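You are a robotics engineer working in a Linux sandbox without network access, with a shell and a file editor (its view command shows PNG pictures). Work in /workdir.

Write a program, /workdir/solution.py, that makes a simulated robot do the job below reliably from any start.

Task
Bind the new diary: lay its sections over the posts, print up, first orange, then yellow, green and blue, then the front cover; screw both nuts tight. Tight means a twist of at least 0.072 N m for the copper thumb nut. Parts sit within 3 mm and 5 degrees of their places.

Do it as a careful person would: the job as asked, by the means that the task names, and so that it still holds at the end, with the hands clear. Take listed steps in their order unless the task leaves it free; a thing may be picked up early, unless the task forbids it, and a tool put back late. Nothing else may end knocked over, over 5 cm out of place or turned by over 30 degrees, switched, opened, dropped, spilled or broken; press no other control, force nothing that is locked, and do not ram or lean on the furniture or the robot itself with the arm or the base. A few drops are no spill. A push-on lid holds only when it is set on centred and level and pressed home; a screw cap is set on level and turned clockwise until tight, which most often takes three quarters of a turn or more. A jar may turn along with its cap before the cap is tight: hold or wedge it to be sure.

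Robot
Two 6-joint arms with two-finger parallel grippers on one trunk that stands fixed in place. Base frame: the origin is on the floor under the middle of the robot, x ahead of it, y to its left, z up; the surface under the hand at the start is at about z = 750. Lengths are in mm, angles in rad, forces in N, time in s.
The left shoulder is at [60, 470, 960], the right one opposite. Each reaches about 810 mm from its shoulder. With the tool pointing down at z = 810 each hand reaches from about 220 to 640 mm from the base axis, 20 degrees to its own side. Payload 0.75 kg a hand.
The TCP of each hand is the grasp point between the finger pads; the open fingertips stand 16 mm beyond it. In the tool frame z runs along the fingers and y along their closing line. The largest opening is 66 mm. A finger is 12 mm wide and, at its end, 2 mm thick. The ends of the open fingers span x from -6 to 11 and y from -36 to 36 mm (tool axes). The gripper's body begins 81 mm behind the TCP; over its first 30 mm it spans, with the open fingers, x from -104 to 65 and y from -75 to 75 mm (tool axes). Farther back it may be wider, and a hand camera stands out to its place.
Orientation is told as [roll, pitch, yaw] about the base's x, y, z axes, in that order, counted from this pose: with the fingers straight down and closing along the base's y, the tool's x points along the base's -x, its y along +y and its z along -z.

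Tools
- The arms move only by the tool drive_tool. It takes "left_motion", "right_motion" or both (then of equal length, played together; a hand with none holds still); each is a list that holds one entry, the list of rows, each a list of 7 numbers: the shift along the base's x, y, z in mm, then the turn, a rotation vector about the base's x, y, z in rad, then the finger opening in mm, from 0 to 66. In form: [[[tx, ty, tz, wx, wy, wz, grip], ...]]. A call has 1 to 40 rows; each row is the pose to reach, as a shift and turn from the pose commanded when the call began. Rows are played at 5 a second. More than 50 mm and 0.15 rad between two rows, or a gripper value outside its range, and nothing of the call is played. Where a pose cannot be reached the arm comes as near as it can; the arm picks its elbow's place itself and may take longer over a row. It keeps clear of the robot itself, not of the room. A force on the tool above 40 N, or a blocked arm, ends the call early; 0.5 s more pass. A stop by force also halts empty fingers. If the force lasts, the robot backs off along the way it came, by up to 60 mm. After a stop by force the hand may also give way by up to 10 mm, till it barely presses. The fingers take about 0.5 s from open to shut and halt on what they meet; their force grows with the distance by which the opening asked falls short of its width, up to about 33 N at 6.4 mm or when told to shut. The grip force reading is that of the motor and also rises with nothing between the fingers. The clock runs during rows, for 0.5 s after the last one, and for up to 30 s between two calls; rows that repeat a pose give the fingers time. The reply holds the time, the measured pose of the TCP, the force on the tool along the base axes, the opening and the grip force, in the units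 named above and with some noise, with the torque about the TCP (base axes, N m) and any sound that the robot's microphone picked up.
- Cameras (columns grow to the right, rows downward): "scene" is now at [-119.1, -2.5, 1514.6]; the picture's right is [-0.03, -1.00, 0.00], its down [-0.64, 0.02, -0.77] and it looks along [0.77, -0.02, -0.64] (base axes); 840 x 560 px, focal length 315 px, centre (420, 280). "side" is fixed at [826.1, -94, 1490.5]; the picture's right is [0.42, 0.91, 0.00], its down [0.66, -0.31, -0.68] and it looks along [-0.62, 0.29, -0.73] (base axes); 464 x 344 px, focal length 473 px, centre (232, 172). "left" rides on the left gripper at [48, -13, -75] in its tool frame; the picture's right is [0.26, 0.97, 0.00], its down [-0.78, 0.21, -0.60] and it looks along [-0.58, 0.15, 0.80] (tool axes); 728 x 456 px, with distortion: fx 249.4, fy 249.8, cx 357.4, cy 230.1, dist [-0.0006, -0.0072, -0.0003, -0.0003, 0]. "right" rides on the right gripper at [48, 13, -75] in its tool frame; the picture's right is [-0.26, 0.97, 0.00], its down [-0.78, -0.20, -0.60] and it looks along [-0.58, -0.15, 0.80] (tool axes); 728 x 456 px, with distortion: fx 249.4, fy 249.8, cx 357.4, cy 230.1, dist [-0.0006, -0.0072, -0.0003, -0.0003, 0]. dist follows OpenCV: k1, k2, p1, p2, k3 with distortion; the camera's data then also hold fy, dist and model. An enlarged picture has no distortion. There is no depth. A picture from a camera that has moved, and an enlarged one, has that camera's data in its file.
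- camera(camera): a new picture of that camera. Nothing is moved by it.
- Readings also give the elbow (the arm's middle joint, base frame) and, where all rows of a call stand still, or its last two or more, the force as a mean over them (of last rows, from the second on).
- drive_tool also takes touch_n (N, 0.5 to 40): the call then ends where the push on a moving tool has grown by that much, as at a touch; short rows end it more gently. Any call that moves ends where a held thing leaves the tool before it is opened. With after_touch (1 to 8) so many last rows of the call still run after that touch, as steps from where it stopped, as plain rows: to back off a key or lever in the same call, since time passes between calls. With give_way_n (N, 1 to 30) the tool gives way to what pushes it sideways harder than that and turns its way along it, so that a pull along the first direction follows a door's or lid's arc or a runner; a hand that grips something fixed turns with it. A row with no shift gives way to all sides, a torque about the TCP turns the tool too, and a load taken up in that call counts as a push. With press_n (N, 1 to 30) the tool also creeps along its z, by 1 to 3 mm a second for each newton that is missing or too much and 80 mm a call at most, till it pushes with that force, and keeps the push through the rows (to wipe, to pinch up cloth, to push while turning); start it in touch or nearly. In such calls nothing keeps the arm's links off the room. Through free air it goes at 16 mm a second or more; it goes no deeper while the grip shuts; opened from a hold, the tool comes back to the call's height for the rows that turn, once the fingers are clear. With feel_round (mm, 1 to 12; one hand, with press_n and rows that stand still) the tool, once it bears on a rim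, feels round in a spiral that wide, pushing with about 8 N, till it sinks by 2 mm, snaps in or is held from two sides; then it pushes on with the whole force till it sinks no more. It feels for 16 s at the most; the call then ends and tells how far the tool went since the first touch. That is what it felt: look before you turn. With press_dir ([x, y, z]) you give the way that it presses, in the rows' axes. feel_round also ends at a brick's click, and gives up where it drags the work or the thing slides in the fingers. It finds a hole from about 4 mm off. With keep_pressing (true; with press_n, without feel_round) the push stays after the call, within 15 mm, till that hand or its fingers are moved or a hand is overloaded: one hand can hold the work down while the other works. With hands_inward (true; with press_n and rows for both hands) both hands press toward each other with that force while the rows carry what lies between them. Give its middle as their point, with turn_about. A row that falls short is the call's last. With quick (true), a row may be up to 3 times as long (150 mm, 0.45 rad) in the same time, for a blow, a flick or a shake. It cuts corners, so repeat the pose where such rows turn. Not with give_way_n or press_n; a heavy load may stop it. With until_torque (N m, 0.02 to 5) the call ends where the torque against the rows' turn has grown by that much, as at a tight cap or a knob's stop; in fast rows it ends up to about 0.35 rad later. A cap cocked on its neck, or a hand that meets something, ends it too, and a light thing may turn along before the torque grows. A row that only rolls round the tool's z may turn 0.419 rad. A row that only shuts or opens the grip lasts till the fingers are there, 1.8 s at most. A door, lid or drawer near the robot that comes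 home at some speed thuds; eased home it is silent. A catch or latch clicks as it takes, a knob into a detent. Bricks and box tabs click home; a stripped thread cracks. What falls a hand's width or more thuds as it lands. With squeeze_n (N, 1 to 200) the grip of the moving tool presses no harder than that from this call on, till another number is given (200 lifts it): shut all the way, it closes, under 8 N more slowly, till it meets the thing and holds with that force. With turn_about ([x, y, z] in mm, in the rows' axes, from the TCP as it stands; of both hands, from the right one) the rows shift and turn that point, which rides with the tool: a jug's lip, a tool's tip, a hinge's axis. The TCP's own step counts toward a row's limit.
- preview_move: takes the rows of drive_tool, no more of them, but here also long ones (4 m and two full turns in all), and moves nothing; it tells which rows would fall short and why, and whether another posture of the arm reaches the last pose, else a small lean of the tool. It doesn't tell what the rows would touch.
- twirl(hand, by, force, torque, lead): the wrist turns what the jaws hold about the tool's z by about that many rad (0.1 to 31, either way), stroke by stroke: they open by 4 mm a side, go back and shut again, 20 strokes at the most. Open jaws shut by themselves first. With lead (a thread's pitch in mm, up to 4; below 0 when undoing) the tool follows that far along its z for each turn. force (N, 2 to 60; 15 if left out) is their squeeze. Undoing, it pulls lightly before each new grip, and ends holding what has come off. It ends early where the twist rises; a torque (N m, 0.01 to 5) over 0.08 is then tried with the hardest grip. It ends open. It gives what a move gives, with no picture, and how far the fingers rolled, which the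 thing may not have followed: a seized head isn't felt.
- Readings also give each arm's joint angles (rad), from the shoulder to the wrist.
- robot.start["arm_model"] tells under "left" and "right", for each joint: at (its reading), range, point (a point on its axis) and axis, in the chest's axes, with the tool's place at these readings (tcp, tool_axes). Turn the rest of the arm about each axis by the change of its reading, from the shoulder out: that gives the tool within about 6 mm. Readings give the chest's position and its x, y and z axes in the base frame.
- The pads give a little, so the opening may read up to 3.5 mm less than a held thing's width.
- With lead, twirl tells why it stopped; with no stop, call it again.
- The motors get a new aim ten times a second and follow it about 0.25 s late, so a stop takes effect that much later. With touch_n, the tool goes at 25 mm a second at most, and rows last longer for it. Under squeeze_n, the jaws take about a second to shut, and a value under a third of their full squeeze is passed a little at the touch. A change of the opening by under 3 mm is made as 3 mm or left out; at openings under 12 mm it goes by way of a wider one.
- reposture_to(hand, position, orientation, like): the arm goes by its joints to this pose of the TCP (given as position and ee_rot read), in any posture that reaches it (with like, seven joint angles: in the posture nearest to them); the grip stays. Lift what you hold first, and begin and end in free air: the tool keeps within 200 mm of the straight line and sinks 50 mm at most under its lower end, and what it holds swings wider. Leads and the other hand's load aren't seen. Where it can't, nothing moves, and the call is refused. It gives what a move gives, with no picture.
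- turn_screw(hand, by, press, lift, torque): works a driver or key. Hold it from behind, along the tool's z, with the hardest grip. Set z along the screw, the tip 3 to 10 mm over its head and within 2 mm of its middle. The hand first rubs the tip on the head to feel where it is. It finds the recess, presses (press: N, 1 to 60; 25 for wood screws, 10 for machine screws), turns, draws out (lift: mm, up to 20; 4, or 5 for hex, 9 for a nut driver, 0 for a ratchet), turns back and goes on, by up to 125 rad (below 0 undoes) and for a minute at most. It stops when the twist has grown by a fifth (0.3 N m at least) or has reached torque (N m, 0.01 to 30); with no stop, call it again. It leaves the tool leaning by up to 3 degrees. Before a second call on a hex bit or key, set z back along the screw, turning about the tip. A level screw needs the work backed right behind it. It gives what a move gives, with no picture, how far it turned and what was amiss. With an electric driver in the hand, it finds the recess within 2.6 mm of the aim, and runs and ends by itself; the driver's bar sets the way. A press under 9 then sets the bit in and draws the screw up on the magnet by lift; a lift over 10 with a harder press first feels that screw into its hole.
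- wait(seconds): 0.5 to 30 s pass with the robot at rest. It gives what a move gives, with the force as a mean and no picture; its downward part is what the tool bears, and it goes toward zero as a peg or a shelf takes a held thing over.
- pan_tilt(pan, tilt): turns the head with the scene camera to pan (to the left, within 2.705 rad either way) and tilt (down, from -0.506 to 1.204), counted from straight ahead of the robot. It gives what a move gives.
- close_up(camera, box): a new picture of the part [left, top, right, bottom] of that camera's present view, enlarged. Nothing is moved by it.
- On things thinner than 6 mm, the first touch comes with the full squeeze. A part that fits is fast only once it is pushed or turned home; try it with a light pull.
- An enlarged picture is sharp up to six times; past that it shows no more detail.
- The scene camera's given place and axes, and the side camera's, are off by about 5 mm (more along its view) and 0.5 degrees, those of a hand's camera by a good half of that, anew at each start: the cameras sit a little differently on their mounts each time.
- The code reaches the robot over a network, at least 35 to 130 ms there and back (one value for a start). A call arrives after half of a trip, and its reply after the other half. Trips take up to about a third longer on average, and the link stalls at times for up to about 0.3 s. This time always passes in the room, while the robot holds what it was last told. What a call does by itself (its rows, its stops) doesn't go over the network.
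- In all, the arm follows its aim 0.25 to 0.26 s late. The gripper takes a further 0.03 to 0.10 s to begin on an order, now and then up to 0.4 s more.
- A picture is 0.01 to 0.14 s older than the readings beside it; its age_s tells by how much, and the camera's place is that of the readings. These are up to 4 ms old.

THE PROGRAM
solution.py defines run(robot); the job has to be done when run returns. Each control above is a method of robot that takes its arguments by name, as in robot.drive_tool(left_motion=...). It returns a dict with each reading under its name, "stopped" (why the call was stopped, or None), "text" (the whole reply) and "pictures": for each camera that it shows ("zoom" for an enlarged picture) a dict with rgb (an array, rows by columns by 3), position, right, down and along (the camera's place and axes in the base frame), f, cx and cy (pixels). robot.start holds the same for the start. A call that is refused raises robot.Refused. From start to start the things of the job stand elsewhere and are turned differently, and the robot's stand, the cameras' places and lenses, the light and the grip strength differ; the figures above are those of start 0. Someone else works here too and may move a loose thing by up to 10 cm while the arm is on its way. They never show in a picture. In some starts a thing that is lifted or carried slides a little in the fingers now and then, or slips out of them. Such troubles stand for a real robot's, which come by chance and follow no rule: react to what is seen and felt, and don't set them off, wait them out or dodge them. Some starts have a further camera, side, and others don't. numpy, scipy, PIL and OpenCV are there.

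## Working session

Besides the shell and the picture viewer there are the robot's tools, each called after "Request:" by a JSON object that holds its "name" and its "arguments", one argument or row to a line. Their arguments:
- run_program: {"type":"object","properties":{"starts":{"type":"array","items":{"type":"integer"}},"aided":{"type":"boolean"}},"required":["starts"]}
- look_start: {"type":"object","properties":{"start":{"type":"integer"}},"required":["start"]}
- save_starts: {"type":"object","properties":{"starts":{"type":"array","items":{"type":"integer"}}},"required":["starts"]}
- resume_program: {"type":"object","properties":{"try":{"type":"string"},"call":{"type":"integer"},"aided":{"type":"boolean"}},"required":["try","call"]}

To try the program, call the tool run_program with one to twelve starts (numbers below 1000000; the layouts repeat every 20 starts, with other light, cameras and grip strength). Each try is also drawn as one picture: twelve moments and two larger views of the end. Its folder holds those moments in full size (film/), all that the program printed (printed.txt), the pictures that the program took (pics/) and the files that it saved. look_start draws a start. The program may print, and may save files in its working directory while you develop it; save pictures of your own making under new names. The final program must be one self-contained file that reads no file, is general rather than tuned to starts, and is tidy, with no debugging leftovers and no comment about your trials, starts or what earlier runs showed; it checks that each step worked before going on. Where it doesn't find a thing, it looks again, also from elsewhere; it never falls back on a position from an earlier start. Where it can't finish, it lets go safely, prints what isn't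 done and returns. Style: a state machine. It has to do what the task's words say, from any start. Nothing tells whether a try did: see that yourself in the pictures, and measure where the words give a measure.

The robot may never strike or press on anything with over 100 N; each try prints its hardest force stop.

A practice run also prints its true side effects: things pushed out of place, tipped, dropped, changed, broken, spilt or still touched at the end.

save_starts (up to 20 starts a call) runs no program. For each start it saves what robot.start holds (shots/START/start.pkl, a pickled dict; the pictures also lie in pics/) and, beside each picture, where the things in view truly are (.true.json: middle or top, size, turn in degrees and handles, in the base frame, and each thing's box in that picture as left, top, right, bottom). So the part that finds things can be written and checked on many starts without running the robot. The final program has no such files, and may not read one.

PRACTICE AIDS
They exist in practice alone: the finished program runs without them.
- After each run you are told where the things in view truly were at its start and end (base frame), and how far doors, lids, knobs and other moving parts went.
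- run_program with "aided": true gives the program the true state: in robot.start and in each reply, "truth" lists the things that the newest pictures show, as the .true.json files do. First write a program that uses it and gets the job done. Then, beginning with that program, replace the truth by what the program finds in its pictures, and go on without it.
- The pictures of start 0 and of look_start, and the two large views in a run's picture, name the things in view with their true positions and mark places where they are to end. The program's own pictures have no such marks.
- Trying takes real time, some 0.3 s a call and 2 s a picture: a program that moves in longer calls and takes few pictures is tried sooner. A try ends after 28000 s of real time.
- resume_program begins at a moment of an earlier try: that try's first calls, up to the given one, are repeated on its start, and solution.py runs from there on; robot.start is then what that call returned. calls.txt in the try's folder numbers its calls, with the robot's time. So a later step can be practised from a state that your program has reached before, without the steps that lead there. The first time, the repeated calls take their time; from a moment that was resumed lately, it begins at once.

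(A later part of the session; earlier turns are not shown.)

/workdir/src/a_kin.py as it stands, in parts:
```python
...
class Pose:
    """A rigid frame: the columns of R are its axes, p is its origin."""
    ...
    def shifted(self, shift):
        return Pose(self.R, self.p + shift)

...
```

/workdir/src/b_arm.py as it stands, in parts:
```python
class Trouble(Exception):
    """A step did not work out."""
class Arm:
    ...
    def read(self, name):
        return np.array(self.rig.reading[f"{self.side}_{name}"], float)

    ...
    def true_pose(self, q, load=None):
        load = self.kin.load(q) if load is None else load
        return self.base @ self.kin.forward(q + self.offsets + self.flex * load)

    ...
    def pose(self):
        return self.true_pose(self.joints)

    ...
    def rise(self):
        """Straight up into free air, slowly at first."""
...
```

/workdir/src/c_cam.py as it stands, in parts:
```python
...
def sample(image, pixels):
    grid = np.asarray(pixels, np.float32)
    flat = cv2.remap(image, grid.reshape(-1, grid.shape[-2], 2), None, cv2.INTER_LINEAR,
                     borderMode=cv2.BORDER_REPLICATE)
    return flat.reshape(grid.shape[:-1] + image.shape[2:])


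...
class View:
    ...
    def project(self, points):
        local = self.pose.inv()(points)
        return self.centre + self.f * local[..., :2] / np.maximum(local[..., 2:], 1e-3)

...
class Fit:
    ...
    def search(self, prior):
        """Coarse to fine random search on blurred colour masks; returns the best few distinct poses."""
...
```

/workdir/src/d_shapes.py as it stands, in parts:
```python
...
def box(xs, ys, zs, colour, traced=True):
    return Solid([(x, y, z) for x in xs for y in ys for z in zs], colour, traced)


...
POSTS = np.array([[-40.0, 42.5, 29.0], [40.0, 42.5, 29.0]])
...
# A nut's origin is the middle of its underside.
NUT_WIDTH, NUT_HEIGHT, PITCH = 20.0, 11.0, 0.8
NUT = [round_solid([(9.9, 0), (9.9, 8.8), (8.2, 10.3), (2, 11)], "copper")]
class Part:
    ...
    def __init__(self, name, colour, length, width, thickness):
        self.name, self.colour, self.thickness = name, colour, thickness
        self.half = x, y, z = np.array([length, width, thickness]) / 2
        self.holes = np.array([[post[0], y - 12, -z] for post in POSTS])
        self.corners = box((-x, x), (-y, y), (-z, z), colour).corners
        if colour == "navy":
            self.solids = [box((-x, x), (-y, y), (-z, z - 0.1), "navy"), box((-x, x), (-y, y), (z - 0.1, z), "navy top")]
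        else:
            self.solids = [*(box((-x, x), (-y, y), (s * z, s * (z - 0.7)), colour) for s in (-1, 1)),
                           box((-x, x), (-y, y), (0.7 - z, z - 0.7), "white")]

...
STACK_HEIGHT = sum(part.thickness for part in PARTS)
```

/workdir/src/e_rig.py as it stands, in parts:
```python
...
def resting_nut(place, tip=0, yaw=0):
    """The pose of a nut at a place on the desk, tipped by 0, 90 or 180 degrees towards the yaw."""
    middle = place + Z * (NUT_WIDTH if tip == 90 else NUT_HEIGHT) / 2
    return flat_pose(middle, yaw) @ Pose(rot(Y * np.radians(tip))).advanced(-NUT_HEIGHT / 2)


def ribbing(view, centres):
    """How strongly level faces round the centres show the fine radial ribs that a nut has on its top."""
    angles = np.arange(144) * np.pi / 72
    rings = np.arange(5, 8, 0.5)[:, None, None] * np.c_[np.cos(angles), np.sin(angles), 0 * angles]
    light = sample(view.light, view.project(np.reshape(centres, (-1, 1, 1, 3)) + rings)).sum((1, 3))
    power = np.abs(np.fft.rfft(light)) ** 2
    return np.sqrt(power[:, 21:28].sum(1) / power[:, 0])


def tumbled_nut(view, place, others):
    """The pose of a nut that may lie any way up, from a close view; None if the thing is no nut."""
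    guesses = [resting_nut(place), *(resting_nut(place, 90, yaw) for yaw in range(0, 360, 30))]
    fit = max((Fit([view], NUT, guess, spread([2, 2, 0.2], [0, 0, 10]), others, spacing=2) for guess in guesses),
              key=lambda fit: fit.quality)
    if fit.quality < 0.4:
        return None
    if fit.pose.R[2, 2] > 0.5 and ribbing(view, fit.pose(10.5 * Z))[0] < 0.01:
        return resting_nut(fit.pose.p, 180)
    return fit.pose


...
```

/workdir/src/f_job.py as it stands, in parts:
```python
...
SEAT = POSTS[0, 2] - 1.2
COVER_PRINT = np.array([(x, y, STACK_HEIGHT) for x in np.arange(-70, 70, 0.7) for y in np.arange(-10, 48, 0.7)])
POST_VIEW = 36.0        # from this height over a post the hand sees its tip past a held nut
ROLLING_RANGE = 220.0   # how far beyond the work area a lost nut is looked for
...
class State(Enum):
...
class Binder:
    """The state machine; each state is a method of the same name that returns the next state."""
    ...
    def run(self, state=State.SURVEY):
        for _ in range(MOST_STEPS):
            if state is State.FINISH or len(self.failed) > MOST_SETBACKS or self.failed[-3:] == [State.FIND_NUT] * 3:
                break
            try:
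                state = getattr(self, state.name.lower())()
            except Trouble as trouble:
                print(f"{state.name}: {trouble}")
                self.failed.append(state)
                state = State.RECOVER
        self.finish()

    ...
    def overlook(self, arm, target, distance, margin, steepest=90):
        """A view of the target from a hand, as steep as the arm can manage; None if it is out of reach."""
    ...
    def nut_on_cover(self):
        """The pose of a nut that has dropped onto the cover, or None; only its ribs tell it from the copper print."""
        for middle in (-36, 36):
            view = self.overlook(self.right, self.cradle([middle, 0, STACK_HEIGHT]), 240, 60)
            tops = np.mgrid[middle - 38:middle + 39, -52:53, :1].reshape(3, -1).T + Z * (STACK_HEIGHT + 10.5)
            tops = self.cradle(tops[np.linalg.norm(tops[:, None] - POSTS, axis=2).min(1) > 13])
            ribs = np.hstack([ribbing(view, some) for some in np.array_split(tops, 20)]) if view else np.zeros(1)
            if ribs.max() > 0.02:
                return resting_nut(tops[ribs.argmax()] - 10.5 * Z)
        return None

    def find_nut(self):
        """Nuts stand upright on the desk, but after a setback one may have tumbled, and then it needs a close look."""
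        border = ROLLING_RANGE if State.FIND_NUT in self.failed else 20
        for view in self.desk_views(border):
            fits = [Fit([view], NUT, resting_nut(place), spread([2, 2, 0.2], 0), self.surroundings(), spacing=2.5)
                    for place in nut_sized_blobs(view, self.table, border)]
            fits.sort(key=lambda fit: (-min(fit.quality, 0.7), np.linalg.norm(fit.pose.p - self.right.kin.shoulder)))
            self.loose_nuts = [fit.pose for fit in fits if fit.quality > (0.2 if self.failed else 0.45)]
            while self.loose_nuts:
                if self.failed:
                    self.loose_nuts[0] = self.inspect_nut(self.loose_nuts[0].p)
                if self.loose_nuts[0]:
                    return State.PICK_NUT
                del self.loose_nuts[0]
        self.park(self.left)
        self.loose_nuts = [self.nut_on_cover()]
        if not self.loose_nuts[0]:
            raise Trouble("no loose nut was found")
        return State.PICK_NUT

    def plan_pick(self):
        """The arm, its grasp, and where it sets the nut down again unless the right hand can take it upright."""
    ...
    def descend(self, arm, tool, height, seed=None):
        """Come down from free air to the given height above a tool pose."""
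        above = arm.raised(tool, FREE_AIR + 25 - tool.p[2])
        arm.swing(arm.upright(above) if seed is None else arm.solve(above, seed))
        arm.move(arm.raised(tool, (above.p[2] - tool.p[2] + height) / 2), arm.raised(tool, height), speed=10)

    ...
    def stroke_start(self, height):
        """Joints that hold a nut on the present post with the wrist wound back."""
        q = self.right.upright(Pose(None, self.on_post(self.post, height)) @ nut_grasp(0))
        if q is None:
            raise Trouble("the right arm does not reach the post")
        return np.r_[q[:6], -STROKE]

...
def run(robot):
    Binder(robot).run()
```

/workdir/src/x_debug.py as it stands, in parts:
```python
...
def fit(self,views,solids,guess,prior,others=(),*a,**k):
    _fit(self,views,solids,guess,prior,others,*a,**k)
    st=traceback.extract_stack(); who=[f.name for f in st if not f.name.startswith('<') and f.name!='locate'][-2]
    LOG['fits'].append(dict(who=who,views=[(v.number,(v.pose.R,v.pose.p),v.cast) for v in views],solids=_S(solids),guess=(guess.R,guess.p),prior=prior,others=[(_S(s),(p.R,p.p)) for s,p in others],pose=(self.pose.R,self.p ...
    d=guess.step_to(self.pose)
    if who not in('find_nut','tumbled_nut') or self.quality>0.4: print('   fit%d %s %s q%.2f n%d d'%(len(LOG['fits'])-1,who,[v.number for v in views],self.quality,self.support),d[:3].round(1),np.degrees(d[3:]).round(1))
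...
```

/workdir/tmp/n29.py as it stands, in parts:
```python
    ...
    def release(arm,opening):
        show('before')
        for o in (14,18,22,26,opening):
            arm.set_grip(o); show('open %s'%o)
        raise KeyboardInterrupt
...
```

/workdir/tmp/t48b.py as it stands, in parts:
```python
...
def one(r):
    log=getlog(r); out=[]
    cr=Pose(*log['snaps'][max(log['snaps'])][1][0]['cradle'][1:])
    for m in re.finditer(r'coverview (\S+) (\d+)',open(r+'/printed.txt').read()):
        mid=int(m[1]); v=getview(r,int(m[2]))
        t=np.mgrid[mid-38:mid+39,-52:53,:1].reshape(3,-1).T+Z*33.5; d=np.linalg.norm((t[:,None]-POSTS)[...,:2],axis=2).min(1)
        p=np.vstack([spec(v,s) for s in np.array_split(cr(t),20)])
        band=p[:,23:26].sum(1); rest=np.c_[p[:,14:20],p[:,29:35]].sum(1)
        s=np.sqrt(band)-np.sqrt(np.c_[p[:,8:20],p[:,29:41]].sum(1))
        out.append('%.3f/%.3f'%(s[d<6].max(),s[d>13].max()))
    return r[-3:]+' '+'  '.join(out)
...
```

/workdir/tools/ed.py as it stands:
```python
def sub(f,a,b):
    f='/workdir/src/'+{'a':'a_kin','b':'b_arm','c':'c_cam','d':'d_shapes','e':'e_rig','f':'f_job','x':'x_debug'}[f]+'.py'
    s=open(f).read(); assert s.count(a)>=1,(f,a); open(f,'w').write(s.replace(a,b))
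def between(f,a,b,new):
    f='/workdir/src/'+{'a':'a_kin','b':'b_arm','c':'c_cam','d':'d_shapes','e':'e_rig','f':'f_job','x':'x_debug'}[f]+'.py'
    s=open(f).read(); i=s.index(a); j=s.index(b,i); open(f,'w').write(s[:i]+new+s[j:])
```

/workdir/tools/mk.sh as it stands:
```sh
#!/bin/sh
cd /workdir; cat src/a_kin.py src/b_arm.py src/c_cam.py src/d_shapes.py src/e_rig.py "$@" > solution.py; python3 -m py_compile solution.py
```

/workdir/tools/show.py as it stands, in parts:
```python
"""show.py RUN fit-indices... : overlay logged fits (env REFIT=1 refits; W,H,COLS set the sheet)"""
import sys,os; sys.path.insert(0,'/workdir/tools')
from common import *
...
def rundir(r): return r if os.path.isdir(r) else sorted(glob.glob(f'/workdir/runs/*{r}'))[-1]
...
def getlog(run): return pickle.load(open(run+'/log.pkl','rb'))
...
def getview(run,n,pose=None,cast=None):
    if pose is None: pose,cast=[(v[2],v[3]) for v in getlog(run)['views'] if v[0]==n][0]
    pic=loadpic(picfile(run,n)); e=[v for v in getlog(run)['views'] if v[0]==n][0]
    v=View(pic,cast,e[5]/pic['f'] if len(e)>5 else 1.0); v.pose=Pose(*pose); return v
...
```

```bash
cd /workdir && cat > tmp/e18.py <<'EOF'
from ed import *
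between('e','def ribbing(','def tumbled_nut','''def ribbed_top(view, centres):
    """Of these points, the one round which the 24 radial ribs of a nut's top show best; None if they show nowhere."""
    angles = np.arange(144) * np.pi / 72
    rings = np.arange(5, 8, 0.5)[:, None, None] * np.c_[np.cos(angles), np.sin(angles), 0 * angles]
    light = np.array([sample(view.light, view.project(centre + rings)).sum((0, 2)) for centre in centres])
    waves = np.abs(np.fft.rfft(light)) / light.sum(1, keepdims=True)
    ribs = np.linalg.norm(waves[:, 23:26], axis=1) - 1.6 * np.linalg.norm(waves[:, np.r_[14:20, 29:35]], axis=1)
    return centres[ribs.argmax()] if ribs.max() > 0.009 else None


def patch(half_x, half_y, step):
    """Points that fill a level rectangle round the origin."""
    return np.mgrid[-half_x:half_x + step / 2:step, -half_y:half_y + step / 2:step, :1].reshape(3, -1).T


''')
sub('e','ribbing(view, fit.pose(10.5 * Z))[0] < 0.01','ribbed_top(view, fit.pose(patch(2, 2, 0.5) + NUT_TOP * Z)) is None')
sub('d','NUT_WIDTH, NUT_HEIGHT, PITCH = 20.0, 11.0, 0.8','NUT_WIDTH, NUT_HEIGHT, NUT_TOP, PITCH = 20.0, 11.0, 10.5, 0.8')
between('f','        for middle in (-36, 36):','    def find_nut','''        for x in (-36, 36):
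            middle = np.array([x, 0, STACK_HEIGHT])
            view = self.overlook(self.right, self.cradle(middle), 240, 60)
            points = middle + patch(38, 52, 1.0) + NUT_TOP * Z
            points = points[np.linalg.norm(points[:, None] - POSTS, axis=2).min(1) > 13]
            top = ribbed_top(view, self.cradle(points)) if view else None
            if top is not None:
                return resting_nut(top - NUT_TOP * Z)
        return None

''')
between('f','COVER_PRINT =','POST_VIEW =','COVER_PRINT = patch(70, 29, 0.7) + [0, 19, STACK_HEIGHT]\n')
EOF
PYTHONPATH=tools python3 tmp/e18.py; cat > tmp/n30.py <<'EOF'

def experiment(job):
    job.relay=job.plan_pick()[2]
    f=Binder.set_nut; n=[0]
    def drop(j):
        n[0]+=1
        if n[0]>1: return f(j)
        r=j.right; q=j.stroke_start(POSTS[0,2])
        j.descend(r,r.true_pose(q).shifted([28,-36,0]),14,q); r.release(34); r.rise(); raise Trouble('dropped')
    Binder.set_nut=drop
    job.run(State.PASS_NUT)
EOF
tools/mk.sh src/f_job.py src/x_debug.py tmp/snap.py tmp/n30.py; python3 - <<'EOF'
import sys,time; sys.path.insert(0,'/workdir/tools')
from show import *
import re
r=rundir('057_start430'); log=getlog(r); cr=Pose(*log['snaps'][max(log['snaps'])][1][0]['cradle'][1:])
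m=re.search(r'coverview (\S+) (\d+)',open(r+'/printed.txt').read()); v=getview(r,int(m[2])); t=time.time()
print(ribbed_top(v,cr(patch(38,52,1.)+[-36,0,33.5])),cr(POSTS[0]),time.time()-t)
EOF
```

```text
[ 310.93 -111.97  836.86] [ 310.94 -110.47  832.36] 0.48935508728027344
```

Request:
{"name": "resume_program", "arguments": {
  "try": "057_start425",
  "call": 630
}}

```text
start 425: the program ran to its end; ended at 1793 s after 274 calls; force stops 0; side effects: none; picture: runs/059_start425/film.png
truly, at the start (base frame, mm): orange diary section middle [455.0, 172.0, 810.0], turned -90.0 degrees; yellow diary section middle [455.0, 286.0, 810.0], turned -90.0 degrees; green diary section middle [455.0, 134.0, 810.0], turned -90.0 degrees; blue diary section middle [455.0, 248.0, 810.0], turned -90.0 degrees; front cover middle [455.0, 210.0, 812.0], turned 90.0 degrees; copper thumb nut middle [348.0, 286.0, 755.0], turned 15.0 degrees; copper thumb nut middle [570.0, 218.0, 755.0], turned 26.0 degrees; back cover middle [455.0, -47.0, 816.0], turned -90.0 degrees; binding cradle middle [455.0, -46.0, 776.0], turned -90.0 degrees; letter sorter middle [455.0, 210.0, 770.0], turned -90.0 degrees; january card middle [624.0, -105.0, 750.0], turned -98.0 degrees; red travel brush middle [427.0, 498.0, 811.0], turned -90.0 degrees; swatch card middle [632.0, 25.0, 750.0], turned -79.0 degrees; blue travel brush middle [483.0, 498.0, 811.0], turned -90.0 degrees
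truly, at the end (base frame, mm): orange diary section middle [443.0, -68.0, 805.0], turned -92.0 degrees; yellow diary section middle [444.0, -67.0, 810.0], turned -92.0 degrees; green diary section middle [444.0, -68.0, 815.0], turned -91.0 degrees; blue diary section middle [444.0, -68.0, 820.0], turned -91.0 degrees; front cover middle [443.0, -70.0, 824.0], turned -91.0 degrees; copper thumb nut middle [484.0, -28.0, 831.0], turned 176.0 degrees; copper thumb nut middle [404.0, -26.0, 831.0], turned 89.0 degrees; red travel brush middle [427.0, 498.0, 811.0], turned -90.0 degrees; blue travel brush middle [483.0, 498.0, 811.0], turned -90.0 degrees; brush holder middle [455.0, 498.0, 753.0], turned -90.0 degrees; mixing dish middle [435.0, 603.0, 748.0], turned -90.0 degrees; letter sorter middle [455.0, 210.0, 770.0], turned -90.0 degrees; water pot lid middle [570.0, 488.0, 745.0], turned -90.0 degrees; steel water pot middle [570.0, 563.0, 757.0], turned -90.0 degrees
truly, parts that move: ink pad lid turns from 0 (shut) to 175 (open) degrees: -0 at the start, -0 to -0 on the way, -0 at the end; paint tin lid turns from 0 (shut) to 115 (open) degrees: -0 at the start, -0 to -0 on the way, -0 at the end
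```

```bash
cd /workdir && grep -v '^ *$' runs/059_*/printed.txt | grep -E '^==|^[A-Z]|plan|drift|nut at|grasp|inspect' | uniq | cut -c1-130 | grep -v 'nut at \[3[56]' | head -34
```

```text
   [630] plan left [572.9 215.4 765.3] [ 0.  0. -1.] [368.9  13.1 765.3] nuts [[573.0, 215.0, 749.0]]
== [630] pass_nut t=1248
== [645] pick_nut t=1280
   [645] plan right [370.5  12.3 765.3] [ 0.  0. -1.] None nuts [[371.0, 12.0, 749.0]]
   [650] nut at [371.1  12.8 749.3] 
   [662] grasp right 18.6 33.3
SET_NUT: dropped
== [670] recover t=1332
== [675] choose t=1344
== [675] find_nut t=1344
== [700] pick_nut t=1390
   [700] plan right [ 390.6 -110.   841.3] [ 0.  0. -1.] None nuts [[391.0, -110.0, 825.0]]
   [703] nut at [ 390.6 -110.6  825.3] 
   [716] grasp right 18.6 32.7
== [719] set_nut t=1421
   [769] drift 0.5 hand -3.9  
== [773] run_down t=1502
   [792] grasp right 19.1 33.1
   [799] grasp right 19.1 33.2
   [806] grasp right 18.8 32.9
   [819] grasp right 18.6 32.7
   [833] grasp right 18.6 32.9
   [841] grasp right 18.6 33.1
   [850] grasp right 18.6 33.3
== [855] tighten t=1706
   [862] grasp right 18.8 32.9
== [870] choose t=1725
== [870] return_to_nut t=1725
   [874] nut at [437.5 -80.2 825.4] 
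== [874] tighten t=1729
   [879] nut at [438.  -80.1 825.4] 
   [882] grasp right 18.6 32.9
== [890] choose t=1750
== [890] slide_cradle t=1750
```

```bash
cd /workdir && cp -r src tmp/keep/src_v11 && tools/mk.sh src/f_job.py && wc -l solution.py && awk 'length>120{print FILENAME": "FNR": "length}' src/[a-f]_*.py; head -24 solution.py; python3 - <<'EOF'
import ast,re
s=open('/workdir/solution.py').read(); t=ast.parse(s)
names=[n.name for n in ast.walk(t) if isinstance(n,(ast.FunctionDef,ast.ClassDef))]+[x.id for n in t.body if isinstance(n,ast.Assign) for tt in n.targets for x in ast.walk(tt) if isinstance(x,ast.Name)]+[a.asname or a.name for n in t.body if isinstance(n,(ast.Import,ast.ImportFrom)) for a in n.names]
print('unused:',[n for n in set(names) if len(re.findall(r'\b'+n+r'\b',s,re.I))<2])
EOF
grep -n '#' solution.py | grep -v -- '-----' | sed -E 's/^([0-9]+):.*#/\1 #/' | cut -c1-120
```

```text
1904 solution.py
src/d_shapes.py: 77: 121
from contextlib import suppress
from enum import Enum, auto
from functools import cache

import cv2
import numpy as np
from scipy.optimize import least_squares, linear_sum_assignment
from scipy.spatial import ConvexHull
from scipy.spatial.transform import Rotation

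X, Y, Z = np.eye(3)
OCTAHEDRON = np.r_[np.eye(3), -np.eye(3)]
TOOL_DOWN = np.diag([-1.0, 1.0, -1.0])


# ---------------------------------------------------------------- geometry

def unit(v):
    v = np.asarray(v, float)
    return v / np.linalg.norm(v, axis=-1, keepdims=True)


def rot(vector):
    return cv2.Rodrigues(np.asarray(vector, float))[0]
unused: ['__call__', '__matmul__']
77 # from shoulder to wrist, with the elbow still a little bent
78 # nothing on the desk stands higher
142 # rad per N m
143 # rad that a command leads a moving joint
144 # and rad more for each N m
145 # rad of further lead; this bounds a push to some newtons
156 # corners of what is held, joints that set it down
245 # a sudden step would shake the arm
482 # Hue (middle, sure within, out beyond), then saturation and brightness (from, full, full, to).
495 # Reflections and shadows turn these grey, so any edge counts for them.
685 # Parts and cradle have x towards the head of the page, y towards the spine and z out of the print.
722 # The cradle's origin is the middle of the back cover's upper face.
739 # The sorter's origin is the middle of its foot, with x along the slots and z up.
744 # A nut's origin is the middle of its underside.
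774 # pixels to a mm; the shapes are not known more finely
882 # The readings are nearly right where the hands usually work.
1058 # Tool poses in a part's frame: the left hand takes a corner, the right hand the fore edge.
1064 # Rough joint angles that select the arm's posture.
1074 # degrees that the hand can lean with its finger tips on the desk
1156 # N m
1157 # N m by which a twist measured at the motor may be off
1158 # the wrist rolls from -STROKE to STROKE, so each grip lies across the one before
1159 # rad, enough for the thread to catch
1162 # from this height over a post the hand sees its tip past a held nut
1163 # how far beyond the work area a lost nut is looked for
1195 # poses on the desk
1196 # by part: where it stands in the sorter
1198 # pose of the carried thing in the tool's frame
1199 # pose at which the present part slipped out of a hand
1200 # poses of the parts on the posts, in the cradle's frame
1202 # number of the post that is being worked on
1203 # by post: height of the nut's underside, twist that it has borne
1204 # by post: height of the hand when its finger tips touch the cover
1205 # what the wrist's motor gives when it turns freely
1221 # ---- what is known
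1260 # ---- looking
1354 # ---- getting ready
1400 # ---- laying the parts
1458 # it sits right only when it has been lifted
1548 # ---- the nuts
1618 # the desk surely reaches this far
1770 # the least pull would lift the book out of the cradle
1838 # ---- setbacks and the end
```

```bash
cd /workdir && cat > tmp/e19.py <<'EOF'
from ed import *
sub('a','from contextlib import suppress\n','''"""Binds the diary: four sections and the front cover go over the posts, then both thumb nuts are screwed tight.

Things are located by fitting their shapes to pictures. The arms' joint readings are first calibrated against the
cradle. `Binder` is the state machine. Lengths are in mm, angles in rad unless said otherwise.
"""
from contextlib import suppress
''')
sub('d','''            self.solids = [box((-x, x), (-y, y), (-z, z - 0.1), "navy"), box((-x, x), (-y, y), (z - 0.1, z), "navy top")]''','''            self.solids = [box((-x, x), (-y, y), (-z, z - 0.1), "navy"),
                           box((-x, x), (-y, y), (z - 0.1, z), "navy top")]''')
sub('f','''            except Trouble as trouble:
''','''            except (Trouble, ValueError) as trouble:    # a picture that shows nothing leaves the sums without data
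''')
EOF
PYTHONPATH=tools python3 tmp/e19.py; tools/mk.sh src/f_job.py src/x_debug.py; python3 -c "import solution"; sed -n 1,34p src/e_rig.py
```

```text
# ---------------------------------------------------------------- the robot

FINEST_DETAIL = 2.8    # pixels to a mm; the shapes are not known more finely


class Rig:
    """Both arms and the cameras, with the latest readings."""

    def __init__(self, robot):
        self.robot, self.reading = robot, robot.start
        self.left, self.right = self.arms = Arm(self, "left"), Arm(self, "right")
        self.wide, self.casts, self.scene_error = {}, {}, Pose()

    def call(self, name, **arguments):
        try:
            reply = getattr(self.robot, name)(**arguments)
        except self.robot.Refused as refusal:
            raise Trouble(f"{name} was refused: {refusal}") from None
        if "left_position" in reply:
            self.reading = reply
        return reply

    def prepare_cameras(self):
        """Aim the head at the desk, and note each camera's lens, tint and mount."""
        self.call("pan_tilt", pan=0.0, tilt=0.92)
        for name in ("scene", "left", "right"):
            picture = self.call("camera", camera=name)["pictures"][name]
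            self.casts[name] = colour_cast(picture["rgb"])
            self.wide[name] = View(picture, self.casts[name])
        for arm in self.arms:
            arm.given_mount = arm.mount = arm.read_pose.inv() @ self.wide[arm.side].pose
```

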